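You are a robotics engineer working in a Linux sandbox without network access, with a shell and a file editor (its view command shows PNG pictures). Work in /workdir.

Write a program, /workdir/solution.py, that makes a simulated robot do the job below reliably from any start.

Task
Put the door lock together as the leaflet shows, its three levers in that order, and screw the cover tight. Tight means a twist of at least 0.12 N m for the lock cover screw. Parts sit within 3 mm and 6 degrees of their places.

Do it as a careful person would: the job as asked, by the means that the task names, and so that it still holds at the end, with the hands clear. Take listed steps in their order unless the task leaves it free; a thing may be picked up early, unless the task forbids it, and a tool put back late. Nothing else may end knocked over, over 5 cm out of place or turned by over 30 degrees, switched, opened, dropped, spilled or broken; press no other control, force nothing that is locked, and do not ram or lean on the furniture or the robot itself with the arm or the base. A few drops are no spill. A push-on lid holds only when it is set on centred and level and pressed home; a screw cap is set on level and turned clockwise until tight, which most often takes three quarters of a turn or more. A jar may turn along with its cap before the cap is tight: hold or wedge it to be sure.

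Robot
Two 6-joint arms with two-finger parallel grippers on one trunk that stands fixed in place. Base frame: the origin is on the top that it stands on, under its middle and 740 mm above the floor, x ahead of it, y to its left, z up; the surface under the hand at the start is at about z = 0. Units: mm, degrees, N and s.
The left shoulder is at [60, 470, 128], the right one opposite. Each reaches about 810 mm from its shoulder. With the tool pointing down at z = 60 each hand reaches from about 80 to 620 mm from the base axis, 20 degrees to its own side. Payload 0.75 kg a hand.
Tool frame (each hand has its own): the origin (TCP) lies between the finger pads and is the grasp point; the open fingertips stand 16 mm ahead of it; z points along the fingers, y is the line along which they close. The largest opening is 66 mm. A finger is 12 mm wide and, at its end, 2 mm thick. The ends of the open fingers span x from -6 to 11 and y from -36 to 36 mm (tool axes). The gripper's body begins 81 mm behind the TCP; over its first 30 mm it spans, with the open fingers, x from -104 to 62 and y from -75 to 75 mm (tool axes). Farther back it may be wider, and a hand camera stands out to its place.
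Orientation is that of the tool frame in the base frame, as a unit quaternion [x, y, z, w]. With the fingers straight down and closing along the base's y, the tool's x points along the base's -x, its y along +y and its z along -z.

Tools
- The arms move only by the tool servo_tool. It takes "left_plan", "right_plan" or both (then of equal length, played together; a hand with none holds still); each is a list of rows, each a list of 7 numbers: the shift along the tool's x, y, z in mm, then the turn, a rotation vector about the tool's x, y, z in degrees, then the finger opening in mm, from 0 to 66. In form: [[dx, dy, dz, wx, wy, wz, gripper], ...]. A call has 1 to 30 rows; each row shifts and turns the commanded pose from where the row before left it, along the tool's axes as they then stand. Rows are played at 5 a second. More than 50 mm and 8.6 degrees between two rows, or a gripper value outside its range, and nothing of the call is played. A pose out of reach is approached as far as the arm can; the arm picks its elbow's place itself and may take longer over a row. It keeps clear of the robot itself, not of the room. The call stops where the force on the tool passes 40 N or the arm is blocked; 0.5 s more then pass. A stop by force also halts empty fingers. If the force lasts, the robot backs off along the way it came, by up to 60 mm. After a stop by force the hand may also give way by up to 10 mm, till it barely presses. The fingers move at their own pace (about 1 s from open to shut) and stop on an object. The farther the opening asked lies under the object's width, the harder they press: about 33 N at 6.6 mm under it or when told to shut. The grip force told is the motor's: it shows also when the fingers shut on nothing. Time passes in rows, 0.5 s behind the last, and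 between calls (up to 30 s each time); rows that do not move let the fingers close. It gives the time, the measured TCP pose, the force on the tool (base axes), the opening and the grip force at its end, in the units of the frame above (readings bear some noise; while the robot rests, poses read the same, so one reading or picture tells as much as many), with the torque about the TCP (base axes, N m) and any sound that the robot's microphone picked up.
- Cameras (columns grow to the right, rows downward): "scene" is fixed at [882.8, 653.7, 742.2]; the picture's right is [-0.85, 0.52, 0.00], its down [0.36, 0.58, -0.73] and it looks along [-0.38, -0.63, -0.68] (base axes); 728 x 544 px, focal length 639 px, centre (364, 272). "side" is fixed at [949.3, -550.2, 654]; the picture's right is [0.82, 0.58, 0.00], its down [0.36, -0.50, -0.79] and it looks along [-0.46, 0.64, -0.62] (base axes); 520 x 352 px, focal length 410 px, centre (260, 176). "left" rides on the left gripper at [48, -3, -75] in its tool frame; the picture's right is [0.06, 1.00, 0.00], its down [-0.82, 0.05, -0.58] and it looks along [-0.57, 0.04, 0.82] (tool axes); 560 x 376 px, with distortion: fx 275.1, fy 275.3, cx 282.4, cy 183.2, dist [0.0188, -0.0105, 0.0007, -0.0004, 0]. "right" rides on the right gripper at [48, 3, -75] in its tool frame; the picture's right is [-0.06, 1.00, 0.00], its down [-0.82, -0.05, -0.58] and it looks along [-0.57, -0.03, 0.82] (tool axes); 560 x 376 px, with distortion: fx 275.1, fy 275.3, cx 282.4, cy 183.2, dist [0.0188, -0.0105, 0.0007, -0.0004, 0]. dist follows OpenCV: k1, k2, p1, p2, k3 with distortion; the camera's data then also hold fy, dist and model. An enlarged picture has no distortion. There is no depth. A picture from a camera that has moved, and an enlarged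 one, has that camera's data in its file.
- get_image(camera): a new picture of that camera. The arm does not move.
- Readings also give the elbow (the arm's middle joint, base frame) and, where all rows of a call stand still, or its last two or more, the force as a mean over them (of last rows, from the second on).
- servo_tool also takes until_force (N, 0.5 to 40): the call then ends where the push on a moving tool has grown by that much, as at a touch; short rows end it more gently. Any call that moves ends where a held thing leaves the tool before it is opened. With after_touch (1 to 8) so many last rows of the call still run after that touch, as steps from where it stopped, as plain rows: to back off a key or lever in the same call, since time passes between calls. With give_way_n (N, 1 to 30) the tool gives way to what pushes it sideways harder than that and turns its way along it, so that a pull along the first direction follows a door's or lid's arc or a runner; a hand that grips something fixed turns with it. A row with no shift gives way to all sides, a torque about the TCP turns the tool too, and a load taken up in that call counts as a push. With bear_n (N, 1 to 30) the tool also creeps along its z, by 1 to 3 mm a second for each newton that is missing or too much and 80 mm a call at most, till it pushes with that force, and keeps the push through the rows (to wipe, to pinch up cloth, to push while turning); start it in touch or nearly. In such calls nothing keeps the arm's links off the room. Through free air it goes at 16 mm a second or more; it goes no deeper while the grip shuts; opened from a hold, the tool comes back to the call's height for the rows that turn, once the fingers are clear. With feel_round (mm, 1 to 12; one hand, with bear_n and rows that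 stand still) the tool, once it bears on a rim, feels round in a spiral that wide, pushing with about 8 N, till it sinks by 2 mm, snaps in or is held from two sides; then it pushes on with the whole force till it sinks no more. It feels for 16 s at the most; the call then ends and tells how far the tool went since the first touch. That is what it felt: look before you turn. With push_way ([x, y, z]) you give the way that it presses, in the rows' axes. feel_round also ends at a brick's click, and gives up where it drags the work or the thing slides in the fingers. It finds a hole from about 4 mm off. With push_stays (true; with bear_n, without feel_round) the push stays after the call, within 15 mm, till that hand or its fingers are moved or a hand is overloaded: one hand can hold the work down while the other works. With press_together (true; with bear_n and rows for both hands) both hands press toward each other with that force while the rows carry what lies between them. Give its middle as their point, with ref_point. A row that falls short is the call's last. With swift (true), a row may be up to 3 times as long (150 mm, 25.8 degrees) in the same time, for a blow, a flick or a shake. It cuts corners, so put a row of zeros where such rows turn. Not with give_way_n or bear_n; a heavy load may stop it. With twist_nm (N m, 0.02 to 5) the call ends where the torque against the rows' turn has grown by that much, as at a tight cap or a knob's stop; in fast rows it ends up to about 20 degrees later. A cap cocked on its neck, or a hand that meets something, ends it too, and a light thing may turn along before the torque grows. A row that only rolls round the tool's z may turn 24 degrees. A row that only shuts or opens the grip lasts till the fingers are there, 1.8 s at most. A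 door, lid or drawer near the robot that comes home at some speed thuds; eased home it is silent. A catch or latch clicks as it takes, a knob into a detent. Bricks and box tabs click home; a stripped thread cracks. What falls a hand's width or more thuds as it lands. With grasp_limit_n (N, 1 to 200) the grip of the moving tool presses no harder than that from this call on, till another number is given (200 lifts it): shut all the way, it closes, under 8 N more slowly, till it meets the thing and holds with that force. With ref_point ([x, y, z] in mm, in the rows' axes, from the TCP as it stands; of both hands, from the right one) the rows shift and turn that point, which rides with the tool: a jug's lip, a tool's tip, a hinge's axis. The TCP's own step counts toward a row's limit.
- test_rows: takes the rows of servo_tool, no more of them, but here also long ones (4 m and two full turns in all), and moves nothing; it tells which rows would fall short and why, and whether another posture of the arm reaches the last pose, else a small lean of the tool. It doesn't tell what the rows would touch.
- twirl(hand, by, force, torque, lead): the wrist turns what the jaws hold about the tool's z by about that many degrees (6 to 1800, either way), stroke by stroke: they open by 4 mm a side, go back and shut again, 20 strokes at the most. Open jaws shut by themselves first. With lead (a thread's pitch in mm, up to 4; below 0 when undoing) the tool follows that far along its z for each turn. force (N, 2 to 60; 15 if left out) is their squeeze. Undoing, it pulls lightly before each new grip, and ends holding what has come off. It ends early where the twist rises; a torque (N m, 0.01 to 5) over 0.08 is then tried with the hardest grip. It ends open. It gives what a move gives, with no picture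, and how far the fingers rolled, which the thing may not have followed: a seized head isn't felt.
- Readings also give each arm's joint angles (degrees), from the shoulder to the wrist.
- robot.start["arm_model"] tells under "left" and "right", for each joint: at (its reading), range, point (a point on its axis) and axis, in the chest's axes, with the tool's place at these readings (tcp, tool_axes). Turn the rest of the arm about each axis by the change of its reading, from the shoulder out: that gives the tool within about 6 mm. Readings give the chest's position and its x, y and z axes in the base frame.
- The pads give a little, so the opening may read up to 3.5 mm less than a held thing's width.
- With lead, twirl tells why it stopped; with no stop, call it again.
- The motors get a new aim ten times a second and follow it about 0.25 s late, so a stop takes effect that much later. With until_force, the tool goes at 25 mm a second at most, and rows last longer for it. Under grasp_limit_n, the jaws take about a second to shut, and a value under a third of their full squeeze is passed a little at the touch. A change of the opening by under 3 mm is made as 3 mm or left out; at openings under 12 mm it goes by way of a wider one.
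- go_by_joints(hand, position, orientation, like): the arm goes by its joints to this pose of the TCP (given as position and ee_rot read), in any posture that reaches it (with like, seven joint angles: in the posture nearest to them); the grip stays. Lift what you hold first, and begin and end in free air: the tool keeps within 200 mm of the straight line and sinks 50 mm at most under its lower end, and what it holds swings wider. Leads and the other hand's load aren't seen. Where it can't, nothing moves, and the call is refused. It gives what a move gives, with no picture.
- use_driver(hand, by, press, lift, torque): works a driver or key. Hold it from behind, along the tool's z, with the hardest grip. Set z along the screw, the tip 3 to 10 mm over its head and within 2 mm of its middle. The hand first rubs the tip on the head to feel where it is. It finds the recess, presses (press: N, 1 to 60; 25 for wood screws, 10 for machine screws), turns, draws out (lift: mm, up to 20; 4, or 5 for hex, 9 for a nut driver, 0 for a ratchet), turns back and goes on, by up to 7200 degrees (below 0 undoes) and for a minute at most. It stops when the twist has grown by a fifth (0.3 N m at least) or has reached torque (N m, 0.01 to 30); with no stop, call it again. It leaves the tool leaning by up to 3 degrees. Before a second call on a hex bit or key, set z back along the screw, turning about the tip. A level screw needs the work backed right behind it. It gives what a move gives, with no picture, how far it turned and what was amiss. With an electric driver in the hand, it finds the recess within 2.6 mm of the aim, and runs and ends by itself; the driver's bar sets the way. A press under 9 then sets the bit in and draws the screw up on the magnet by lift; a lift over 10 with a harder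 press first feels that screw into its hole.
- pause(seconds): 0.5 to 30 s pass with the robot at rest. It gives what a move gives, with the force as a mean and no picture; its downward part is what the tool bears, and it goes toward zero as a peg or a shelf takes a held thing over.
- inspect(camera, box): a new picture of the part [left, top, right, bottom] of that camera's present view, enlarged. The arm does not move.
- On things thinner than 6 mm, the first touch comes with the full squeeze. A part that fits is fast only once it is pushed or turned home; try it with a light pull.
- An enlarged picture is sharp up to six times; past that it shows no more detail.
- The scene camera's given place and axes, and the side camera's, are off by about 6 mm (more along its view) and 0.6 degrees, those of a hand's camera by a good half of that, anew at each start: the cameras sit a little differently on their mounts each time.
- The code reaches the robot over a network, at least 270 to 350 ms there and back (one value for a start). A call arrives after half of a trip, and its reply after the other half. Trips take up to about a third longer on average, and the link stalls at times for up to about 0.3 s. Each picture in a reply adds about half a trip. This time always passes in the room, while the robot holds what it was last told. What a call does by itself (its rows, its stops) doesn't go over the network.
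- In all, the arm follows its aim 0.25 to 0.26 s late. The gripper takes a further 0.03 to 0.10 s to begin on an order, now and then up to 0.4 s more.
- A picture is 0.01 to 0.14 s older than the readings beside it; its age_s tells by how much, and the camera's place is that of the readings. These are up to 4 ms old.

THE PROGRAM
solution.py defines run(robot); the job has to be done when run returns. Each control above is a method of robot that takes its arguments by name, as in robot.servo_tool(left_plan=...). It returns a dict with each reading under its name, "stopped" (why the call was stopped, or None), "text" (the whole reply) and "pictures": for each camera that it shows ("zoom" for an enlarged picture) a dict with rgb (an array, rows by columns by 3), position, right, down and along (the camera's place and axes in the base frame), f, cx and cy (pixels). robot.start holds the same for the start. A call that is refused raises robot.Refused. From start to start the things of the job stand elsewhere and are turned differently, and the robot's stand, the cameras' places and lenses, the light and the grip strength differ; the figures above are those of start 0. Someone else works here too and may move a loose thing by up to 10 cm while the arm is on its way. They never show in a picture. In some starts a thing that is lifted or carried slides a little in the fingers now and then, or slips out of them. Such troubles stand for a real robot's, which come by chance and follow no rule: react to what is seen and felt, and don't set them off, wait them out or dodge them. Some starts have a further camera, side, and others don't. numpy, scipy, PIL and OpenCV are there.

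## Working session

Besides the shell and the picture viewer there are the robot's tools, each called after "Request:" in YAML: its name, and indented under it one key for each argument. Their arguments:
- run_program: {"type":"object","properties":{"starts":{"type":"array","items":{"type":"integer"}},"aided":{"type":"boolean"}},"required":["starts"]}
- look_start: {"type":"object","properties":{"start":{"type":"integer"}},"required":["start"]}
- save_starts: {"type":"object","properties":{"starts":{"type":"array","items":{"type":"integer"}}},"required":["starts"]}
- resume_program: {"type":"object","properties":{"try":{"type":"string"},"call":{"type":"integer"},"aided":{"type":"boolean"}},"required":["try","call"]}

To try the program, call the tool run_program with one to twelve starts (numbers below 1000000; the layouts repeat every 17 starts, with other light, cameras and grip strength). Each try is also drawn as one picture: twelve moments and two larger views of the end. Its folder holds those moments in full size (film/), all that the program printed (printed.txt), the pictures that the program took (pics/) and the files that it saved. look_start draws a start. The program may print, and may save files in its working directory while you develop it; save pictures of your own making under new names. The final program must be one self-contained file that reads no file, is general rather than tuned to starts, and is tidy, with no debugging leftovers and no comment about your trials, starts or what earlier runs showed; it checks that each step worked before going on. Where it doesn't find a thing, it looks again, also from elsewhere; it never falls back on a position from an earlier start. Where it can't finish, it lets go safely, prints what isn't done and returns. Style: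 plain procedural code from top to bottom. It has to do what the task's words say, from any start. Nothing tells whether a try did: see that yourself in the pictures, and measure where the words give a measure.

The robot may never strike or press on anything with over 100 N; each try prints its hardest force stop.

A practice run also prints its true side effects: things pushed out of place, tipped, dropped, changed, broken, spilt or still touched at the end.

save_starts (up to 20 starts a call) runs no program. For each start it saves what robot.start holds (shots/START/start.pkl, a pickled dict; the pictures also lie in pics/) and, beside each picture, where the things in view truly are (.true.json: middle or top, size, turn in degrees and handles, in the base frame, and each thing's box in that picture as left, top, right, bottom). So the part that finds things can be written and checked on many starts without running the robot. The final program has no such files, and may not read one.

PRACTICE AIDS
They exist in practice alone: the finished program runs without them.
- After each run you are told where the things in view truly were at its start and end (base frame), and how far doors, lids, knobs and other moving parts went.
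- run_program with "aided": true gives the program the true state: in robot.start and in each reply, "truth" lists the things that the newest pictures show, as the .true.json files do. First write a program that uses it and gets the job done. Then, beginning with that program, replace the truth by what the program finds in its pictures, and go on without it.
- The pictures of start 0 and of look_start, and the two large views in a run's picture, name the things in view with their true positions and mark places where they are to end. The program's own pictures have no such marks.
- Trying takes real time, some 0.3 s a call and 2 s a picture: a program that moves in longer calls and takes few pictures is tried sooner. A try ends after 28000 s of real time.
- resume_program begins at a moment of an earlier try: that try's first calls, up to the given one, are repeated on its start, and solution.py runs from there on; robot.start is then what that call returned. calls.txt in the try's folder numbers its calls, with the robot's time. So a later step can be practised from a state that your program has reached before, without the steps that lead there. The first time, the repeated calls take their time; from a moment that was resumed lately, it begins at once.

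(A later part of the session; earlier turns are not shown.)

```bash
cd /workdir; cat src/10_geometry.py src/20_solids.py src/30_models.py
```

```text
import contextlib
import functools
import itertools

import cv2
import numpy as np
from numpy.linalg import inv, norm
from scipy import ndimage
from scipy.spatial import ConvexHull, distance
from scipy.spatial.transform import Rotation

# ---------------------------------------------------------------- frames (mm, degrees)


def frame(R=None, p=(0, 0, 0)):
    T = np.eye(4)
    T[:3, 3] = p
    if R is not None:
        T[:3, :3] = R
    return T


def turn(vector):
    return frame(cv2.Rodrigues(np.radians(np.asarray(vector, float)))[0])


def turn_of(T):
    return Rotation.from_matrix(T[:3, :3]).as_rotvec(degrees=True)


def shift(x, y, z):
    return frame(None, (x, y, z))


def rx(a):
    return turn((a, 0, 0))


def ry(a):
    return turn((0, a, 0))


def rz(a):
    return turn((0, 0, a))


def apply(T, points):
    return np.asarray(points, float) @ T[:3, :3].T + T[:3, 3]


def unit(v):
    v = np.asarray(v, float)
    return v / np.maximum(norm(v, axis=-1, keepdims=True), 1e-12)


def wrap(a):
    return (a + 180) % 360 - 180


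def heading(v):
    return np.degrees(np.arctan2(v[1], v[0]))


def angle(a, b):
    return np.degrees(np.arccos(np.clip(unit(a) @ unit(b), -1, 1)))


def nudged(T, step):
    """T shifted by step[:3] and turned about its own origin by step[3:], both in the outer axes."""
    return frame(turn(step[3:])[:3, :3] @ T[:3, :3], T[:3, 3] + step[:3])


def gap(A, B):
    """The step that nudges A into B."""
    return np.r_[B[:3, 3] - A[:3, 3], turn_of(B[:3, :3] @ A[:3, :3].T)]


def near(A, B, mm, degrees):
    step = gap(A, B)
    return norm(step[:3]) <= mm and norm(step[3:]) <= degrees


def swing(a, b):
    """The least turn that takes direction a into direction b."""
    axis = np.cross(unit(a), unit(b))
    if norm(axis) < 1e-9:
        axis = np.cross(unit(a), (0.6, 0.8, 0.01))
    return turn(unit(axis) * angle(a, b))


def level(T):
    return rz(heading(T[:3, 0])) + shift(*T[:3, 3]) - np.eye(4)


DOWN = ry(180)
UP = np.array([0.0, 0.0, 1.0])

# ---------------------------------------------------------------- shapes as convex solids and their edges


def prism(outline, z0, z1):
    return np.array([(x, y, z) for z in (z0, z1) for x, y in outline], float)


def box(x0, x1, y0, y1, z0, z1):
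    return prism([(x0, y0), (x1, y0), (x1, y1), (x0, y1)], z0, z1)


def circle(x, y, r, n=24):
    return [(x + r * np.cos(a), y + r * np.sin(a)) for a in np.arange(n) * 2 * np.pi / n]


def lathe(x, y, *rings, n=24):
    """A convex round body from (radius, height) pairs."""
    return np.array([(*p, z) for r, z in rings for p in circle(x, y, r, n)])


def rod(x, y, r, z0, z1):
    return lathe(x, y, (r, z0), (r, z1))


def rim(outline, z, facing=1):
    """The outline of a hole or mark on a level face."""
    return np.array([(x, y, z) for x, y in outline], float), UP * facing


def planes_of(points):
    equations = ConvexHull(points).equations
    return equations[np.unique(equations.round(4), axis=0, return_index=True)[1]]


def depth_in(solids, points):
    """How deep each point lies in the union of the solids; below zero outside."""
    return np.max([-(points @ s[:, :3].T + s[:, 3]).max(-1) for s in solids], axis=0)


def shape(bodies, rims=(), spacing=1.5):
    """Solids, and samples along every edge that can show in a picture."""
    corners = np.vstack(list(bodies) + [points for points, _ in rims])
    lines, base = [], 0
    for body in bodies:
        hull = ConvexHull(body)
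        for i, neighbours in enumerate(hull.neighbors):
            for k, j in enumerate(neighbours):
                a, b = hull.equations[i, :3], hull.equations[j, :3]
                if i < j and a @ b < 0.9998:
                    lines.append((*(np.delete(hull.simplices[i], k) + base), a, b, True))
        base += len(body)
    for points, facing in rims:
        lines += [(base + i, base + (i + 1) % len(points), facing, facing, False) for i in range(len(points))]
        base += len(points)
    samples = []
    for i, j, a, b, solid in lines:
        n = max(1, round(norm(corners[j] - corners[i]) / spacing))
        samples += [(i, j, (k + 0.5) / n, a, b, solid) for k in range(n)]
    i, j, part, a, b, solid = (np.array(column) for column in zip(*samples))
    along = corners[j] - corners[i]
    points = corners[i] + along * part[:, None]
    weight = norm(along, axis=1) / np.maximum(1, np.round(norm(along, axis=1) / spacing))
    solids = [planes_of(body) for body in bodies]
    around = np.radians(np.arange(16) * 22.5 + 11)[:, None, None]
    probes = points + 0.1 * (np.cos(around) * a + np.sin(around) * np.cross(unit(along), a))
    filled = (depth_in(solids, probes) > 0).sum(0)
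    smooth = solid & ((a * b).sum(1) > 0.85)
    keep = ~solid | (smooth & (filled <= 8)) | (~smooth & (filled != 8) & (filled < 15))
    edges = dict(points=points, along=unit(along), a=a, b=b, smooth=smooth, weight=weight, i=i, j=j, part=part)
    balls = [(body.mean(0), norm(body - body.mean(0), axis=1).max()) for body in bodies]
    return dict({key: value[keep] for key, value in edges.items()}, solids=solids, balls=balls, corners=corners,
                bodies=bodies, boxes=[(body.min(0), body.max(0)) for body in bodies], skin=np.vstack([points[keep], corners]))


def apart(one, one_pose, two, two_pose, far=30.0):
    """The gap between two placed models, below zero where they overlap, and no more than far."""
    relative = inv(one_pose) @ two_pose
    for model, other, T in ((one, two, relative), (two, one, inv(relative))):
        points = apply(T, other["skin"])
        low, high = model["corners"].min(0), model["corners"].max(0)
        points = points[((points > low - max(far, 0)) & (points < high + max(far, 0))).all(1)]
        for planes, (low, high) in zip(model["solids"], model["boxes"]) if len(points) else ():
            close = points[((points > low - max(far, 0)) & (points < high + max(far, 0))).all(1)]
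            if len(close):
                far = min(far, (close @ planes[:, :3].T + planes[:, 3]).max(1).min())
    return far


def hidden(model, points, eye, grown=-0.06):
    """Which points the model hides from the eye; all in the model's frame."""
    rays = eye - points
    lengths = np.maximum((rays * rays).sum(1), 1e-9)
    out = np.zeros(len(points), bool)
    for planes, (middle, radius) in zip(model["solids"], model["balls"]):
        t = np.clip(((middle - points) * rays).sum(1) / lengths, 0, 1)
        close = np.flatnonzero(~out & (norm(points + t[:, None] * rays - middle, axis=1) < radius + max(grown, 0)))
        if len(close):
            rate = rays[close] @ planes[:, :3].T
            rate[np.abs(rate) < 1e-9] = 1e-9
            t = (grown - points[close] @ planes[:, :3].T - planes[:, 3]) / rate
            out[close] = np.where(rate < 0, t, 0).max(1).clip(0) < np.where(rate > 0, t, 1).min(1).clip(None, 1)
    return out

# ---------------------------------------------------------------- the things of the job

FLOOR, WALL, PITCH = 28.0, 43.6, 3.44
SCREW_HOLES = [(-32, 2), (54, -12)]
PINS = [(-52, 2), (20, -26)]
BODY = box(-108, 59, -75, 75, -160, -97)


def mirrored(half):
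    return half + [(x, -y) for x, y in half[::-1]]


def oblong(x0, x1, y0, y1):
    return [(x0, y0), (x1, y0), (x1, y1), (x0, y1)]


def case_shape():
    bodies = [box(-95, 95, -70, 70, 3.9, 23.5), box(-73, 73, -47, 47, 23.5, FLOOR), rod(2, 2, 10.5, FLOOR, 32.6),
              lathe(5.5, 15.5, (1.55, FLOOR), (1.55, 36.3), (0.95, 37.8)), box(52.1, 56.1, 20, 34, FLOOR, 40.3)]
    bodies += [box(*plan, FLOOR, WALL) for plan in ((-73, 73, -47, -44), (-73, 73, 44, 47), (70, 73, -47, 47),
                                                    (-73, -70, 35.9, 47), (-73, -70, -14.2, 18.2), (-73, -70, -47, -37.9))]
    bodies += [box(8, 15.2, y, y + 3, FLOOR, 32.5) for y in (19.5, 31.5)]
    bodies += [box(30, 46, y, y + 2, FLOOR, 33.5) for y in (19.3, 32.9)]
    bodies += [rod(x, y, 5.7, FLOOR, 43.8) for x, y in SCREW_HOLES]
    bodies += [lathe(x, y, (2.45, FLOOR), (2.45, 47.6), (1.3, 50)) for x, y in PINS]
    return shape(bodies, [rim(circle(x, y, 2.1), 43.8) for x, y in SCREW_HOLES] + [rim(circle(2, 2, 7.3), 32.6)])


def latch_shape():
    head = np.array([(x, y, z) for y in (-8, 8) for x, z in ((-54, 0), (-26, 0), (-26, 12.2), (-42.8, 12.2), (-54, 2.1))])
    return shape([head, box(-27, 49, -4.05, 4.05, 0, 9.3), box(48, 54, -18, 5, 0, 9)], spacing=1)


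def bolt_shape():
    return shape([box(-58, -30.5, -10.9, 10.9, 0, 12.5), box(-31.5, 58, -11.05, 11.05, 0, 3),
                  lathe(4.1, 0, (1.8, 1), (1.8, 12.8), (0.95, 15))], [rim(oblong(30, 49, -2.9, 2.9), 3)], spacing=1)


def lever_shape(gate):
    nose = [(25 + 8.1 * np.cos(a), 8.1 * np.sin(a)) for a in np.radians([90, 60, 30, 1])]
    outline = mirrored([(-33, 6.4), (-31.9, 9), (-29.3, 10.1), (5.1, 10.1)] + nose)
    sides = [[(-20.15, 4.35 * s), (-13.85, 4.35 * s), (-13.85, gate + 2 * s), (-4.15, gate + 2 * s), (-4.15, 4.35 * s),
              (2.15, 4.35 * s)][::s] for s in (1, -1)]
    marks = [rim(mark, z, facing) for mark in (sides[0] + sides[1], circle(25, 0, 2.85)) for z, facing in ((3, 1), (0, -1))]
    return shape([prism(outline, 0, 3)], marks, spacing=1)


def follower_shape():
    arms = mirrored([(16, 1.5), (15.2, 2.1), (6, 4.2), (-6, 4.2), (-15.2, 2.1), (-16, 1.5)])
    square = oblong(-3.85, 3.85, -3.85, 3.85)
    return shape([rod(0, 0, 8.05, 5.1, 15.2), rod(0, 0, 7.05, 0, 6), prism(arms, 5.4, 10.25)],
                 [rim(square, 15.2), rim(square, 0, -1)], spacing=0.7)


def spring_shape(turns=8, radius=4.25, wire=0.65):
    """A cylinder as an obstacle, and the outline of the coiled wire as edges."""
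    model = shape([apply(ry(90), rod(0, 0, 5, -14, 14))])
    part = np.linspace(-0.5, 0.5, int(turns * 24))
    phase = 2 * np.pi * turns * part
    out = np.column_stack([0 * phase, np.cos(phase), np.sin(phase)])
    line = out * radius + np.outer(part, (turns * PITCH, 0, 0))
    along = unit(np.gradient(line, axis=0))
    around = [np.concatenate([np.cos(a) * out + np.sin(a) * np.cross(along, out) for a in np.radians(np.arange(12) * 30 + k)])
              for k in (0, -15, 15)]
    count = len(around[0])
    return dict(model, points=np.tile(line, (12, 1)) + wire * around[0], along=np.tile(along, (12, 1)), a=around[1],
                b=around[2], smooth=np.ones(count, bool), weight=np.full(count, 1.1), balls=[], run=np.tile(line[:, 0], 12),
                clarity=0.72)


def cover_shape():
    outline = [(x * a, y * b) for x, y in ((73, 44.1), (72.1, 46.2), (70.1, 47.1)) for a in (1, -1) for b in (1, -1)]
    holes = [rim(circle(x, y, 2.83), 2.4) for x, y in SCREW_HOLES + PINS]
    model = shape([prism(outline, 0, 2.4), rod(2, 2, 11.1, 1, 14)], holes + [rim(circle(2, 2, 5.95), 14)])
    return dict(model, weight=model["weight"] * np.where(model["i"] < len(np.vstack(model["bodies"])), 1, 2.5))


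def screw_shape():
    return shape([lathe(0, 0, (4.5, 9.9), (4.5, 13), (3.5, 14)), lathe(0, 0, (1.5, 0), (2.3, 1.15), (2.3, 10.4))],
                 [rim(circle(0, 0, 2.95), 14)], spacing=0.5)


def oval(r):
    around = np.array(circle(0, 0, 1, 28))
    return np.sign(around) * np.abs(around) ** 0.75 * (r, 0.935 * r)


def driver_shape():
    grip = [(13.3, 54.7), (16.6, 64.6), (17.2, 76), (17.2, 88), (15.7, 91), (12, 93.3), (6, 94.6), (1, 95)]
    bodies = [np.array([(x, y, z) for r, z in rings for x, y in oval(r)])
              for rings in (grip, [(12.8, 43.7), (14.1, 45.2), (13.3, 54.7)])]
    return shape(bodies + [lathe(0, 0, (0.6, 0), (3, 5), (3, 45))], [rim(oval(17.3), 87.5)], spacing=1)


def board_shape(bodies, rims):
    """Both boards have one outline, so what stands on them counts for more."""
    model = shape([box(-105, 105, -135, 135, 0, 9)] + bodies, rims, spacing=2)
    return dict(model, weight=model["weight"] * np.where(model["i"] < 8, 0.6, 1.6))


def parts_board_shape():
    bodies = [rod(55, -30, 12, 1, 13.5)] + [box(-66, -40, y - 3, y + 3, 1, 17) for y in (-15, -60, -105)]
    bodies += [box(x - 4, x + 4, 33.3, 46.7, 1, 17) for x in (-45, 45)]
    bodies += [box(45, 65, y, y + 7, 1, 11) for y in (-107, -90)]
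    return board_shape(bodies, [rim(circle(55, -30, 7.5), 13.5)])


def tool_board_shape():
    bodies = [box(-85, 5, 60, 90, 1, 25), box(35, 85, 50, 100, 1, 45)]
    bodies += [box(x - 4, x + 4, -95, -25, 1, 17) for x in (-50, 50)]
    return board_shape(bodies, [rim(circle(x, 75, 2.8), 25) for x in (-65, -15)])


def leaflet_shape():
    """A stand whose sloping front is all that shows plainly; its ends tell where it is along the bench."""
    model = shape([np.array([(x, y, z) for x in (-210, 210) for y, z in ((-96, 0), (96, 0), (53.5, 265))], float)], spacing=4)
    front = (model["a"][:, 1] < -0.5) | (model["b"][:, 1] < -0.5)
    return dict(model, weight=model["weight"] * np.where(front, 3 - 2 * np.abs(model["along"][:, 0]), 0.01))


@functools.cache
def fingers(width):
    """Both fingers in the frame between their tips."""
    w = width / 2
    finger = np.array([(x, w + y, 0) for x in (-5, 5) for y in (0, 1.62)]
                      + [(x, w + y, -46) for x in (-21.5, 14) for y in (4.62, 22.6)])
    model = shape([finger, finger * (1, -1, 1)], spacing=0.6)
    low = model["points"][:, 2] > -41
    model.update({key: model[key][low] for key in ("points", "along", "a", "b", "smooth", "weight")})
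    return model


@functools.cache
def gripper(width):
    """The fingers, their roots, the body behind them and its camera."""
    w = width / 2
    root = np.array([(x, w + y, -46) for x in (-21.5, 14) for y in (4.62, 22.6)]
                    + [(x, w + y, -97) for x in (-42, 26) for y in (4, 42)])
    return shape(fingers(width)["bodies"] + [root, root * (1, -1, 1), BODY, box(34, 62, -22, 22, -100, -82)], spacing=2.5)


FURNITURE = ["case", "parts board", "tool board", "leaflet"]
LEVERS = ["brass lever", "blued lever", "copper lever"]
SCREWS = ["first screw", "second screw"]
MODELS = {"case": case_shape(), "latch": latch_shape(), "follower": follower_shape(), "spring": spring_shape(),
          "dead bolt": bolt_shape(), "cover": cover_shape(), "driver": driver_shape(), "leaflet": leaflet_shape(),
          "parts board": parts_board_shape(), "tool board": tool_board_shape(),
          **dict(zip(LEVERS, map(lever_shape, (0, 2.2, -2.2)))), **dict.fromkeys(SCREWS, screw_shape())}
LONG_COIL = spring_shape(13)
MIDDLES = {name: (model["corners"].min(0) + model["corners"].max(0)) / 2 for name, model in MODELS.items()}
SIZES = {name: norm(model["corners"] - MIDDLES[name], axis=1).max() for name, model in MODELS.items()}


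def dots(xs, ys, z):
    return np.array([(x, y, z) for x in np.atleast_1d(xs) for y in np.atleast_1d(ys)], float)


def fence(x, y, z):
    return np.vstack([dots(np.linspace(-x, x, 5), (-y, y), z), dots((-x, x), np.linspace(-y, y, 5)[1:-1], z)])


BOARD_PAINT = [("wood", np.vstack([fence(96, 126, 9), fence(50, 65, 9)])), ("grey", fence(117, 147, 0))]
PAINT = {
    "case": [("wood", fence(86, 61, 23.5)), ("grey", fence(58, 34, FLOOR))],
    "parts board": BOARD_PAINT, "tool board": BOARD_PAINT,
    "leaflet": [("grey", dots(np.linspace(-190, 190, 5), -110, 0))],
    "driver": [("brass", dots((-4, 4), (-4, 4), 92)), ("grey", dots((-4, 4), (-4, 4), 70)), ("brass", dots((-4, 4), 0, 47))],
    "cover": [("brass", dots((-4, 8), (-4, 8), 14)), ("grey", fence(64, 38, 2.4))],
    "latch": [("brass", dots(np.arange(-45, 52, 8), 0, 6)), ("not brass", dots((-15, 10, 35), (-16, 16), 5))],
    "dead bolt": [("brass", dots((-52, -37), (-6, 0, 6), 8)), ("grey", dots((-14, -4, 14, 24, 54), (-6, 6), 3))],
    "follower": [("brass", np.vstack([dots((-11, -5, 5, 11), 0, 8), dots(0, (-5, 5), 8)])), ("not brass", fence(21, 19, 8))],
    "spring": [("steel", dots((-10, -5, 0, 5, 10), 0, 0))],
    **dict.fromkeys(SCREWS, [("steel", np.vstack([dots(0, 0, z) for z in (1, 3, 5, 7, 9)] + [dots((-2, 2), (-2, 2), 12)]))]),
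    **{name: [(colour, np.vstack([dots((-28, -24, 7, 12, 17), (-4, 4), 3), dots((-15, -5), (-7, 7), 3)])),
              ("not " + colour, dots((-20, 0, 20), (-17, 17), 3))] for name, colour in zip(LEVERS, ("brass", "blue", "copper"))}}


def tilts(rolls, pitches=(0,)):
    return [ry(pitch) @ rx(roll) for roll in rolls for pitch in pitches]


# The likely and the less likely ways in which a thing may lie.
ATTITUDES = {
    "latch": (tilts([0]), tilts(range(0, 360, 45), (-12, 0, 12))),
    "dead bolt": (tilts([0]), tilts((0, 22, -22, 45, -45, 90, -90, 180), (-12, 0, 12))),
    "follower": (tilts([0, 180]), tilts(range(0, 360, 30), (0, 25, 50, 80))),
    "spring": (tilts(range(0, 360, 90)), tilts(range(0, 360, 90), (20, 45, 90))),
    "cover": (tilts([0]), tilts((-9, 0, 9), (-9, 0, 9))),
    **dict.fromkeys(SCREWS, (tilts([76, 180]), tilts((0, 30, 55, 100, 125, 150)))),
    **dict.fromkeys(LEVERS, (tilts([0]), tilts(range(0, 360, 45), (-14, 0, 14)))),
    "driver": ([rx(98) @ rz(spin) for spin in (0, 90)], tilts((70, 85, 110, 125, 180))),
    **dict.fromkeys(FURNITURE, (tilts([0]),))}
```

```bash
cd /workdir; cat src/40_fit.py src/45_search.py src/50_belief.py src/60_arm.py
```

```text
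# ---------------------------------------------------------------- fitting shapes to pictures


def view_of(picture):
    """A picture without distortion, with its camera's pose."""
    axes = np.column_stack([picture["right"], picture["down"], picture["along"]])
    pose = frame(Rotation.from_matrix(axes).as_matrix(), picture["position"])
    rgb = picture["rgb"]
    tone = np.log(cv2.GaussianBlur(rgb.astype(np.float32), (0, 0), 0.7) + 22)
    mix = np.array([[0.33, 0.34, 0.33], [1.0, -1.0, 0.0], [0.5, 0.5, -1.0]], np.float32)
    return dict(rgb=rgb, tone=cv2.transform(tone, mix), pose=pose, told=pose, f=picture["f"],
                centre=np.array([picture["cx"], picture["cy"]]) - 0.5, size=np.array(rgb.shape[1::-1]), blinds=[])


def project(view, points):
    local = (np.asarray(points, float) - view["pose"][:3, 3]) @ view["pose"][:3, :3]
    return view["centre"] + view["f"] * local[..., :2] / np.maximum(local[..., 2:], 1)


def rays_of(view, pixels):
    flat = (np.asarray(pixels, float) - view["centre"]) / view["f"]
    return np.concatenate([flat, np.ones_like(flat[..., :1])], -1) @ view["pose"][:3, :3].T


def on_plane(view, pixels, z):
    rays, eye = rays_of(view, pixels), view["pose"][:3, 3]
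    return eye + rays * ((z - eye[2]) / np.minimum(rays[..., 2:], -1e-3))


def inside(view, pixels, margin=3):
    return ((pixels > margin) & (pixels < view["size"] - 1 - margin)).all(-1)


def sample(image, pixels):
    grid = pixels.reshape(len(pixels), -1, 2).astype(np.float32)
    out = cv2.remap(image, grid[..., 0], grid[..., 1], cv2.INTER_LINEAR, borderMode=cv2.BORDER_REPLICATE)
    return out.reshape(pixels.shape[:-1] + image.shape[2:])


def facing(model, eye):
    """The samples on a sharp edge that faces the eye, or on a round body's outline."""
    rays = eye - model["points"]
    a, b = (rays * model["a"]).sum(1) > 0, (rays * model["b"]).sum(1) > 0
    return np.flatnonzero(np.where(model["smooth"], a != b, a | b))


def showing(model, T, view, others=()):
    """The model's edge samples that the view sees, past its fingers and the other (model, pose) pairs."""
    eye = view["pose"][:3, 3]
    local_eye = apply(inv(T), eye)
    seen = facing(model, local_eye)
    seen = seen[inside(view, project(view, apply(T, model["points"][seen])))]
    seen = seen[~hidden(model, model["points"][seen], local_eye)]
    blinds = [(other, view["pose"] @ pose, 0.5) for other, pose in view["blinds"]]
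    for other, pose, grown in blinds + [(other, pose, -0.1) for other, pose in others]:
        back = inv(pose)
        seen = seen[~hidden(other, apply(back @ T, model["points"][seen]), apply(back, eye), grown)]
    return seen


def edge_geometry(model, T, view, seen):
    """Pixels and normals of the samples, and how a nudge of T moves them along their normals."""
    points = apply(T, model["points"][seen])
    pixels = project(view, points)
    run = project(view, points + 0.1 * model["along"][seen] @ T[:3, :3].T) - pixels
    normals = unit(run[:, ::-1] * (1, -1))
    R = view["pose"][:3, :3]
    depth = np.maximum((points - view["pose"][:3, 3]) @ R[:, 2], 1)
    slope = np.column_stack([normals * view["f"], -((pixels - view["centre"]) * normals).sum(1)]) / depth[:, None] @ R.T
    jacobian = np.hstack([slope, np.radians(np.cross(points - T[:3, 3], slope))])
    return pixels, normals, jacobian, model["weight"][seen] * norm(run, axis=1) * 10


def edge_profiles(view, pixels, normals, reach):
    """Edge strength along each normal, at whole pixel steps from -reach to reach."""
    steps = np.arange(-reach - 1, reach + 2)[None, :, None]
    line = pixels[:, None] + steps * normals[:, None]
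    side = (normals[:, ::-1] * (1, -1))[:, None]
    rows = [sample(view["tone"], line + k * side) for k in (-1.5, 0, 1.5)]
    mean = sum(rows) / 3
    across = norm(mean[:, 2:] - mean[:, :-2], axis=2)
    return np.maximum(across - 0.5 * norm(rows[2] - rows[0], axis=2)[:, 1:-1], 0)


def edge_offsets(view, pixels, normals, spread):
    """How far along its normal each sample's edge lies, and how clear that edge is (0 to 1)."""
    reach = int(2.2 * spread + 2)
    strength = edge_profiles(view, pixels, normals, reach)
    low, mid, high = strength[:, :-2], strength[:, 1:-1], strength[:, 2:]
    offsets = np.arange(1 - reach, reach) + 0.5 * (high - low) / np.maximum(2 * mid - low - high, 1e-6)
    clear = np.where((mid >= low) & (mid > high), mid ** 2 / (mid ** 2 + 0.09 ** 2), 0)
    best = np.argmax(clear * np.sqrt(mid) * np.exp(-0.5 * np.minimum(offsets / spread, 9) ** 2), axis=1)
    rows = np.arange(len(pixels))
    return offsets[rows, best].clip(-reach, reach), clear[rows, best]


def evidence(model, T, view, others=(), slack=1.3):
    """The visible edge samples, the length of each in pixels, and how well the picture confirms it."""
    seen = showing(model, T, view, others)
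    if len(seen) < 4:
        return seen[:0], np.zeros(0), np.zeros(0)
    pixels, normals, _, length = edge_geometry(model, T, view, seen)
    slack = max(slack, 0.12 * view["f"] / norm(view["pose"][:3, 3] - T[:3, 3]))
    offsets, clear = edge_offsets(view, pixels, normals, slack)
    return seen, length, clear * np.exp(-0.5 * (offsets / slack) ** 2) / model.get("clarity", 1)


def support(model, T, view, others=(), slack=1.3):
    """The share of the visible edges that the picture confirms, and their length in pixels."""
    _, length, confirmed = evidence(model, T, view, others, slack)
    return float(length @ confirmed / max(length.sum(), 1e-9)), float(length.sum())


def stiffness(mm, degrees):
    return np.diag(1 / np.r_[np.ones(3) * mm, np.ones(3) * degrees] ** 2)


def fit(model, T, view, prior, spread, others=(), anchor=None):
    """Draw the model onto the view's edges. spread is the first search width in mm; prior ties T to anchor.

    Returns the pose and the information that the picture holds about it."""
    anchor = T if anchor is None else anchor
    scale = view["f"] / norm(view["pose"][:3, 3] - T[:3, 3])
    widths = [max(spread * scale, 1.0)]
    while widths[-1] > 1.0:
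        widths.append(max(widths[-1] / 1.6, 1.0))
    checked = None
    for width in widths + [1.0]:
        if checked is None or not near(T, checked, 1.0, 2.0):
            checked, visible = T, showing(model, T, view, others)
        seen = visible[::1 + int(len(visible) * width / 2500)]
        if len(seen) < 4:
            return T, np.zeros((6, 6))
        pixels, normals, jacobian, length = edge_geometry(model, T, view, seen)
        offsets, clear = edge_offsets(view, pixels, normals, width)
        jacobian, offsets, weight = jacobian / width, offsets / width, clear * np.minimum(length / 6, 1)
        step, pull = np.zeros(6), gap(T, anchor)
        for soft in (1.5, 1.0, 0.7, 0.6):
            robust = weight / (1 + ((offsets - jacobian @ step) / soft) ** 2) ** 2
            info = jacobian.T @ (jacobian * robust[:, None])
            step = np.linalg.solve(info + prior, jacobian.T @ (offsets * robust) + prior @ pull)
        T = nudged(T, step)
    edge_error = 0.3 + 0.05 * scale
    return T, info / (1 + robust.sum() / 10) / edge_error ** 2


def fit_coil(T, view, prior, spread, others, anchor):
    """A coil fits as well when it is screwed along itself: try its phases, then find its ends."""
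    model = MODELS["spring"]
    fits = [fit(model, T @ rx(roll), view, prior, spread, others, anchor @ rx(roll))[0] for roll in (0, 120, 240)]
    T = max(fits, key=lambda pose: support(model, pose, view, others)[0])
    seen, length, confirmed = evidence(LONG_COIL, T, view, others)
    gains, runs = length * (confirmed - 0.45), LONG_COIL["run"][seen]
    run = max(np.arange(-24, 25) * PITCH / 12, key=lambda x: gains[np.abs(runs - x) < 4 * PITCH].sum() - abs(x) / 10)
    T, info = fit(model, T @ shift(run, 0, 0) @ rx(360 * run / PITCH), view, prior, 0.2, others)
    along = np.r_[T[:3, 0], 0, 0, 0]
    unrolled = frame((swing(anchor[:3, 0], T[:3, 0]) @ anchor)[:3, :3], T[:3, 3])
    return *support(model, T, view, others), unrolled, np.linalg.solve(np.eye(6) + 0.3 * info @ np.outer(along, along), info)


def fit_thing(name, T, view, prior, spread, others, anchor):
    """Fit a thing from T: the support and edge length found, its pose and the information about it."""
    if name == "spring":
        return fit_coil(T, view, prior, spread, others, anchor)
    T, info = fit(MODELS[name], T, view, prior, spread, others, anchor)
    share, length = support(MODELS[name], T, view, others)
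    return (0.8 * share + 0.55 * gleam(name, T, view) if name in SCREWS else share), length, T, info

# ---------------------------------------------------------------- searching a level plane


def ramp(values, low, high):
    return np.clip((values - low) / (high - low), 0, 1)


def suits(colour, flat):
    """How well each cell of a flattened picture goes with a colour, from 0 to 1."""
    if colour.startswith("not "):
        return 1 - suits(colour[4:], flat)
    light, red, yellow = np.moveaxis(flat["tone"], -1, 0)
    copper = ramp(red - 0.3 * yellow, 0.1, 0.2)
    if colour == "steel":
        wide, narrow = (cv2.getStructuringElement(cv2.MORPH_ELLIPSE, (2 * round(mm / flat["grain"]) + 1,) * 2) for mm in (1.8, 0.9))
        glitter = cv2.morphologyEx(np.ascontiguousarray(light), cv2.MORPH_TOPHAT, wide) * ramp(-yellow, -0.3, -0.2)
        return cv2.morphologyEx(ramp(glitter, 0.03, 0.15), cv2.MORPH_CLOSE, narrow)
    return {"brass": ramp(yellow, 0.3, 0.46) * (1 - copper), "copper": copper, "blue": ramp(-yellow, 0.12, 0.26),
            "wood": ramp(yellow, 0.07, 0.15) * ramp(-yellow, -0.48, -0.36), "grey": ramp(-np.abs(yellow), -0.15, -0.07)}[colour]


def cover_up(mask, view, model, T):
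    for body in model["bodies"]:
        cv2.fillConvexPoly(mask, cv2.convexHull(project(view, apply(T, body)).clip(-9000, 9000).round().astype(np.int32)), 0)


def open_sight(view, others=()):
    """1 where the picture is covered neither by the hands nor by these placed models."""
    mask = np.ones(view["rgb"].shape[:2], np.float32)
    for model, T in [(model, view["pose"] @ pose) for model, pose in view["blinds"]] + list(others):
        cover_up(mask, view, model, T)
    return cv2.erode(mask, np.ones((5, 5)))


def flatten(view, middle, reach, grain, others=()):
    """The picture laid onto the level plane through middle."""
    n = int(reach / grain)
    steps = np.arange(-n, n + 1) * grain
    x, y = np.meshgrid(middle[0] + steps, middle[1] + steps)
    pixels = project(view, np.stack([x, y, np.full_like(x, middle[2])], -1))
    blur = 0.4 * grain * view["f"] / norm(view["pose"][:3, 3] - middle)
    tone = sample(cv2.GaussianBlur(view["tone"], (0, 0), max(blur, 0.3)), pixels)
    valid = inside(view, pixels) & (sample(open_sight(view, others), pixels) > 0.99)
    valid = cv2.erode(valid.astype(np.uint8), np.ones((3, 3))) > 0
    return dict(view=view, middle=np.asarray(middle, float), n=n, grain=grain, tone=tone, valid=valid)


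def edge_maps(flat):
    """How clear an edge each cell holds, in eight directions."""
    gx, gy = (cv2.Sobel(flat["tone"], cv2.CV_32F, k, 1 - k, scale=0.25) for k in (1, 0))
    xx, xy, yy = ((a * b).sum(2) for a, b in ((gx, gx), (gx, gy), (gy, gy)))
    power, way = np.hypot(xx - yy, 2 * xy), np.arctan2(2 * xy, xx - yy)
    clear = power / (power + 0.13 ** 2) * flat["valid"]
    maps = np.array([cv2.GaussianBlur(cv2.dilate(clear * np.cos(way - k * np.pi / 4).clip(0) ** 2, np.ones((2, 2))),
                                      (0, 0), 0.7) for k in range(8)], np.float32)
    maps -= 0.6 * np.array([cv2.blur(m, (9, 9)) for m in maps])
    maps[:, ~flat["valid"]] = 0.08
    return maps


def cells_of(flat, points):
    eye = flat["view"]["pose"][:3, 3]
    cast = eye + (points - eye) * ((flat["middle"][2] - eye[2]) / (points[:, 2:] - eye[2]))
    return (cast[:, :2] - flat["middle"][:2]) / flat["grain"] + flat["n"]


def sweep(flat, name, poses, reach, keep=4, edges=True):
    """Slide a thing over the plane in each of the poses, scoring edges and colours; the best (score, pose) pairs."""
    model, r = MODELS[name], int(reach / flat["grain"])
    maps = list(edge_maps(flat)) if edges else []
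    maps += [np.where(flat["valid"], suits(colour, flat), 0.3 * edges) for colour, _ in PAINT[name]]
    maps = np.pad(np.array(maps, np.float32), ((0, 0), (r, r), (r, r)), constant_values=0.08)
    eye, found = flat["view"]["pose"][:3, 3], []
    for T in poses:
        groups = [(np.full(len(points), 8 * edges + k), cells_of(flat, apply(T, points)), 0.5 / len(PAINT[name]))
                  for k, (_, points) in enumerate(PAINT[name])]
        if edges:
            local_eye = apply(inv(T), eye)
            seen = facing(model, local_eye)
            total = np.cumsum(model["weight"][seen])
            seen = seen[np.unique(np.searchsorted(total, (np.arange(220) + 0.5) / 220 * total[-1]))]
            seen = seen[~hidden(model, model["points"][seen], local_eye)]
            cells = cells_of(flat, apply(T, model["points"][seen]))
            run = cells_of(flat, apply(T, model["points"][seen] + 0.1 * model["along"][seen])) - cells
            groups.append((np.round(np.arctan2(run[:, 0], -run[:, 1]) / (np.pi / 8)).astype(int) % 8, cells + 0.5, 1))
        score = np.zeros((2 * r + 1, 2 * r + 1), np.float32)
        for layers, cells, share in groups:
            part = np.zeros_like(score)
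            for k, (i, j) in zip(layers.tolist(), cells.round().astype(int).clip(0, 2 * flat["n"]).tolist()):
                part += maps[k, j:j + 2 * r + 1, i:i + 2 * r + 1]
            score += part * (share / max(len(layers), 1))
        for _ in range(keep if not edges else 2):
            _, best, _, (i, j) = cv2.minMaxLoc(score)
            found.append((best, shift((i - r) * flat["grain"], (j - r) * flat["grain"], 0) @ T))
            cv2.circle(score, (i, j), 6, -9, -1)
    return distinct(found, keep, 5 * flat["grain"], 14 if edges else 360)


def distinct(found, keep, mm, degrees):
    out = []
    for item in sorted(found, key=lambda item: -item[0]):
        if not any(norm(item[1][:3, 3] - other[1][:3, 3]) < mm and near(item[1], other[1], mm, degrees) for other in out):
            out.append(item)
            if len(out) == keep:
                break
    return out


def painted(name, T, view):
    """How well the picture's colours go with a thing at T, from 0 to 1."""
    if name in SCREWS:
        return 1.0
    flat, shares = flatten(view, apply(T, MIDDLES[name]), 1.3 * SIZES[name] + 15, max(SIZES[name] / 60, 0.45)), []
    for colour, points in PAINT[name]:
        points = apply(T, points)[inside(view, project(view, apply(T, points)))]
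        if len(points):
            shares.append(sample(suits(colour, flat), cells_of(flat, points)).mean())
    return float(np.mean(shares)) if shares else 0.0


def gleam(name, T, view):
    """How well a screw's outline at T holds the glitter around it, from 0 to 1."""
    flat = flatten(view, apply(T, MIDDLES[name]), 20, 0.3)
    mask = np.zeros(flat["valid"].shape, np.uint8)
    for body in MODELS[name]["bodies"]:
        cv2.fillConvexPoly(mask, cv2.convexHull(cells_of(flat, apply(T, body)).round().astype(np.int32)), 1)
    away, glitter = 0.3 * cv2.distanceTransform(1 - mask, cv2.DIST_L2, 3), suits("steel", flat) * flat["valid"]
    area = max((mask * flat["valid"]).sum(), 0.6 * mask.sum(), 1)
    return float(np.clip((glitter[away == 0].sum() - glitter[(away > 0.7) & (away < 6)].sum()) / area, 0, 1))
# ---------------------------------------------------------------- the arms' geometry

HANDS = ("left", "right")
TIP = shift(3.5, 0, 16)
LIMITS = np.array([[-170, -100, 5, -170, -100, -172], [170, 66, 174, 170, 122, 172]])
UPPER, FORE, WRIST = (60, 0, 300), 300, 199.7

now = {}          # the robot, its last reading and the covariance of all that is believed
state = {}        # believed poses of things and cameras, and the arms' joint errors
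slots = {}        # where each entry of state sits in the covariance
carrier = {}      # the hand or thing that a thing rides on; its pose is then in that frame
shoulder, joints, opening = {}, {}, {}
command, bias, doubt = {}, {}, {}    # per joint: its present aim, the middle of its dead band and that middle's variance


class Trouble(Exception):
    """A step did not go as it should."""


def links(hand, q):
    """Frames of the elbow, the wrist and the point between the fingertips."""
    elbow = shoulder[hand] @ rz(q[0]) @ ry(q[1]) @ shift(*UPPER) @ ry(q[2])
    wrist = elbow @ shift(0, 0, FORE) @ rz(q[3]) @ ry(q[4])
    return elbow, wrist, wrist @ shift(0, 0, WRIST) @ rz(q[5]) @ TIP


def solve(hand, T):
    """The joint angles, elbow up, that put the fingertips at T, or at each pose of a stack; nan beyond reach."""
    T = inv(shoulder[hand]) @ T @ inv(TIP)
    x, y, z = np.moveaxis(T[..., :3, 3] - WRIST * T[..., :3, 2], -1, 0)
    upper, span, crook = norm(UPPER), np.sqrt(x * x + y * y + z * z), np.arctan2(UPPER[0], UPPER[2])
    span = np.where((span > 60) & (span < upper + FORE), span, np.nan)
    pitch = np.arctan2(np.hypot(x, y), z) - np.arccos((upper ** 2 + span ** 2 - FORE ** 2) / (2 * upper * span))
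    bend, yaw = np.arccos((span ** 2 - upper ** 2 - FORE ** 2) / (2 * upper * FORE)), np.arctan2(y, x)
    c, s, u, v = np.cos(pitch + bend), np.sin(pitch + bend), np.cos(yaw), np.sin(yaw)
    M = np.moveaxis(np.array([[c * u, c * v, -s], [-v, u, 0 * u], [s * u, s * v, c]]), (0, 1), (-2, -1)) @ T[..., :3, :3]
    return np.degrees(np.stack([yaw, pitch - crook, bend + crook, np.arctan2(M[..., 1, 2], M[..., 0, 2]),
                                np.arccos(M[..., 2, 2].clip(-1, 1)), np.arctan2(M[..., 2, 1], -M[..., 2, 0])], -1))


def sag(q):
    """How far each joint's command lies from where gravity lets it rest."""
    upper, fore = np.sin(np.radians(q[1] + 11)), np.sin(np.radians(q[1] + q[2]))
    tool = np.sin(np.radians(q[1] + q[2] + q[4] * np.cos(np.radians(q[3]))))
    return np.array([0, -1.45 * upper - 0.45 * fore - 0.4 * tool, -0.55 * fore - 0.4 * tool, 0, -0.4 * tool, 0])


def joint_errors(hand, q, s=state):
    steady, flex, passing = s[hand].reshape(3, 6)
    return steady + flex * sag(q) + passing


def tip(hand, s=state):
    return links(hand, joints[hand] + joint_errors(hand, joints[hand], s))[2]


def readings_for(hand, T):
    """What the joints have to read for the fingertips to be truly at T."""
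    q = solve(hand, T)
    if np.isnan(q).any():
        raise Trouble("the %s hand cannot reach that far" % hand)
    return q - joint_errors(hand, q - joint_errors(hand, q))

# ---------------------------------------------------------------- one Kalman filter over arms, cameras and things


def place(name, s=state):
    """The pose of a hand, camera or thing in the base frame."""
    if name is None:
        return np.eye(4)
    return tip(name, s) if name in HANDS else place(carrier.get(name), s) @ s[name]


def chain(name):
    return [] if name is None else [name] + chain(carrier.get(name))


def believe(name, value, spread, on=None):
    """Start afresh on one entry; spread is a list of standard deviations or a covariance."""
    spread = np.asarray(spread, float)
    if name not in slots:
        slots[name] = len(now["cov"]) + np.arange(len(spread))
        now["cov"] = np.pad(now["cov"], (0, len(spread)))
    now["cov"][slots[name]] = now["cov"][:, slots[name]] = 0
    state[name], carrier[name] = value, on
    loosen(name, spread)


def loosen(name, spread):
    spread = np.asarray(spread, float)
    now["cov"][np.ix_(slots[name], slots[name])] += spread if spread.ndim == 2 else np.diag(spread ** 2)


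def forget(name):
    state.pop(name, None)
    carrier.pop(name, None)


def stepped(value, step):
    return nudged(value, step) if value.ndim == 2 else value + step


def slopes(function, names, s=state):
    """How the pose function(s) moves with every believed number."""
    H, base = np.zeros((6, len(now["cov"]))), function(s)
    for name in set(names):
        for column, step in zip(slots[name], 0.01 * np.eye(len(slots[name]))):
            H[:, column] = gap(base, function({**s, name: stepped(s[name], step)})) * 100
    return H


def spread_of(name, within=None):
    """The covariance of a pose relative to another frame, in the base axes."""
    outer = place(within)
    H = slopes(lambda s: outer @ inv(place(within, s)) @ place(name, s), chain(name) + chain(within))
    return H @ now["cov"] @ H.T


def hand_over(name, to):
    """Let a thing ride on another frame from now on."""
    def relative(s):
        return inv(place(to, s)) @ place(name, s)
    H = slopes(relative, chain(name) + chain(to))
    rows = H @ now["cov"]
    now["cov"][slots[name]], now["cov"][:, slots[name]] = rows, rows.T
    now["cov"][np.ix_(slots[name], slots[name])] = rows @ H.T
    state[name], carrier[name] = relative(state), to


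def learn(function, names, measured, info):
    """Take in that the pose function(state) was measured, with this information matrix."""
    cov, start = now["cov"], dict(state)
    change = np.zeros(len(cov))
    for _ in range(3):
        H = slopes(function, names)
        gain = cov @ H.T @ np.linalg.solve(np.eye(6) + info @ H @ cov @ H.T, info)
        last, change = change, gain @ (gap(function(state), measured) + H @ change)
        state.update({name: stepped(value, change[slots[name]]) for name, value in start.items()})
        if np.abs(change - last).max() < 1:
            break
    cov = cov - gain @ H @ cov
    now["cov"] = (cov + cov.T) / 2
# ---------------------------------------------------------------- moving the arms

FRICTION = np.array([0.17, 0.75, 0.5, 0.16, 0.22, 0.32])
SCATTER = np.array([0.07, 0.15, 0.25, 0.17, 0.17, 0.25])
PASSING = np.array([0.1, 0.12, 0.12, 0.2, 0.2, 0.2])
MOUNTS = {"left": (47.9, -2.78, -75.1, -28.03, -26.46, 83.61), "right": (47.95, 2.76, -75.2, -26.84, -28.51, 90.22)}


def read_tip(reading, hand):
    return frame(Rotation.from_quat(reading[hand + "_ee_rot"]).as_matrix(), reading[hand + "_position"]) @ TIP


def take_reading(reading):
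    now["reading"] = reading
    for hand in HANDS:
        q = solve(hand, read_tip(reading, hand))
        if np.isnan(q).any():
            q = np.delete(reading[hand + "_joint angles"], 2) * ((-1, 1, 1, -1, 1, -1) if hand == "left" else 1)
        kept = np.exp(-max(norm(q - joints.get(hand, q)) - 0.2, 0) / 60)
        passing = slots[hand][12:]
        now["cov"][passing] *= kept
        now["cov"][:, passing] *= kept
        now["cov"][passing, passing] += (1 - kept ** 2) * PASSING ** 2
        state[hand] = state[hand] * np.repeat([1, 1, kept], 6)
        joints[hand] = q
    return reading


def wake(robot):
    for table in (now, state, slots, carrier, joints):
        table.clear()
    now.update(robot=robot, cov=np.zeros((0, 0)), mistaken={}, missed={}, cast={}, lenses={}, witnesses=set(), tight=set())
    chest = frame(Rotation.from_matrix(np.transpose(robot.start["chest axes"])).as_matrix(), robot.start["chest position"])
    for hand, side in zip(HANDS, (1, -1)):
        shoulder[hand] = shift(*chest[:3, 3].round()) @ rz(round(heading(chest[:3, 0]))) @ shift(60, 470 * side, 0)
        opening[hand], bias[hand] = 66, np.zeros(6)
        believe(hand, np.zeros(18), np.r_[1, 1, 1, 3, 3, 3, np.full(6, 0.6), PASSING])
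    take_reading(robot.start)
    for hand in HANDS:
        lose_track(hand)
    for camera, picture in robot.start["pictures"].items():
        view = view_of(picture)
        pose, tone = view["pose"], view["tone"].reshape(-1, 3)
        now["lenses"][camera] = {key: view[key] for key in ("f", "centre", "size")}
        now["cast"][camera] = np.median(tone[(np.abs(tone[:, 2] - 0.03) < 0.13) & (tone[:, 0] > 4.6)], axis=0) * (0, 1, 1)
        if camera in HANDS:
            mount = inv(TIP) @ nudged(np.eye(4), np.array(MOUNTS[camera]))
            believe(camera + " camera", mount, (4, 3, 4, 0.35, 0.35, 0.35), on=camera)
        else:
            sight = np.r_[12 * pose[:3, 2], 0, 0, 0]
            believe(camera + " camera", pose, np.outer(sight, sight) + inv(stiffness(6, 0.6)))


def row(A, B, width):
    step = inv(A @ inv(TIP)) @ B @ inv(TIP)
    return np.r_[step[:3, 3], turn_of(step), width].round(6).tolist()


def between(A, B, mm, degrees):
    """Poses in even steps from A, which is left out, to B."""
    step = gap(A, B)
    n = int(max(1, np.ceil(norm(step[:3]) / mm), np.ceil(norm(step[3:]) / degrees)))
    return [nudged(A, step * k / n) for k in range(1, n + 1)]


def lose_track(hand):
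    """After a call that chose its own way, the joints are taken to rest in the middle of their dead bands."""
    command[hand], doubt[hand] = joints[hand] + sag(joints[hand]) + bias[hand], np.ones(6)


def send(hand, aims, rest=1, degrees=8.3):
    """Play the rows that take the joints' aims through these values."""
    poses = [links(hand, command[hand])[2]]
    for aim in aims:
        poses += between(poses[-1], links(hand, aim)[2], 44, degrees)
    rows = [row(A, B, opening[hand]) for A, B in zip(poses, poses[1:] + poses[-1:] * rest)]
    for first in range(0, len(rows), 30):
        reading = take_reading(now["robot"].servo_tool(**{hand + "_plan": rows[first:first + 30]}))
        if reading["stopped"]:
            lose_track(hand)
            raise Trouble("the %s arm was stopped: %s" % (hand, reading["stopped"]))
    command[hand] = aims[-1] if len(aims) else command[hand]
    return reading


def lead_of(hand):
    """How far each joint's aim lies ahead of the joint, gravity apart."""
    return command[hand] - joints[hand] - sag(joints[hand]) - bias[hand]


def play(hand, path, width=None, rest=1, free=True):
    """Lead the joint readings along the path, making up for sag and for the friction of joints that turn round."""
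    opening[hand] = opening[hand] if width is None else width
    start = anchor = joints[hand]
    lead, aims = lead_of(hand).clip(-FRICTION, FRICTION), []
    for q in path:
        going = np.abs(q - anchor) > 0.03
        lead = np.where(going, np.sign(q - anchor) * FRICTION, lead)
        anchor = np.where(going, q, anchor)
        aims.append(q + sag(q) + bias[hand] + lead)
    reading = send(hand, aims, rest)
    if free and aims:
        doubt[hand] = doubt[hand] + (0.3 * SCATTER) ** 2 + (0.01 * norm(anchor - start)) ** 2
        gain = np.where(anchor != start, doubt[hand] / (doubt[hand] + SCATTER ** 2), 0)
        bias[hand], doubt[hand] = bias[hand] + gain * (lead_of(hand) - lead), doubt[hand] * (1 - gain)
    return reading


def glide(hand, T, mm=25, **options):
    """Go straight to T, this many mm a row."""
    return play(hand, [readings_for(hand, pose) for pose in between(tip(hand), T, mm, max(mm / 4, 3))], **options)


def joint_path(hand, start, end):
    for n in itertools.count(max(1, int(np.abs(end - start).max() / 8))):
        path = np.linspace(start, end, n + 1)
        poses = [links(hand, q)[2] for q in path]
        if all(near(A, B, 34, 7.6) for A, B in zip(poses, poses[1:])):
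            return list(path[1:])


def settle(hand, T, across, height, degrees=1.0, tries=8, free=True):
    """The joints stick and slip: go for T again until the fingertips are there within these bounds."""
    for left in range(tries, -1, -1):
        miss = gap(tip(hand), T)
        ease = 1 if left > tries / 2 else 1.5
        if norm(miss[:2]) < across * ease and abs(miss[2]) < height * ease and norm(miss[3:]) < degrees * ease:
            return True
        if left:
            glide(hand, T, 10, free=free)
    return False


def relax(hand):
    """Stop pressing: aim each joint at where it is."""
    send(hand, [joints[hand] + sag(joints[hand]) + bias[hand]])


def set_fingers(hand, width, rest=2):
    return play(hand, [], width, rest)[hand + "_gripper_width"]
```

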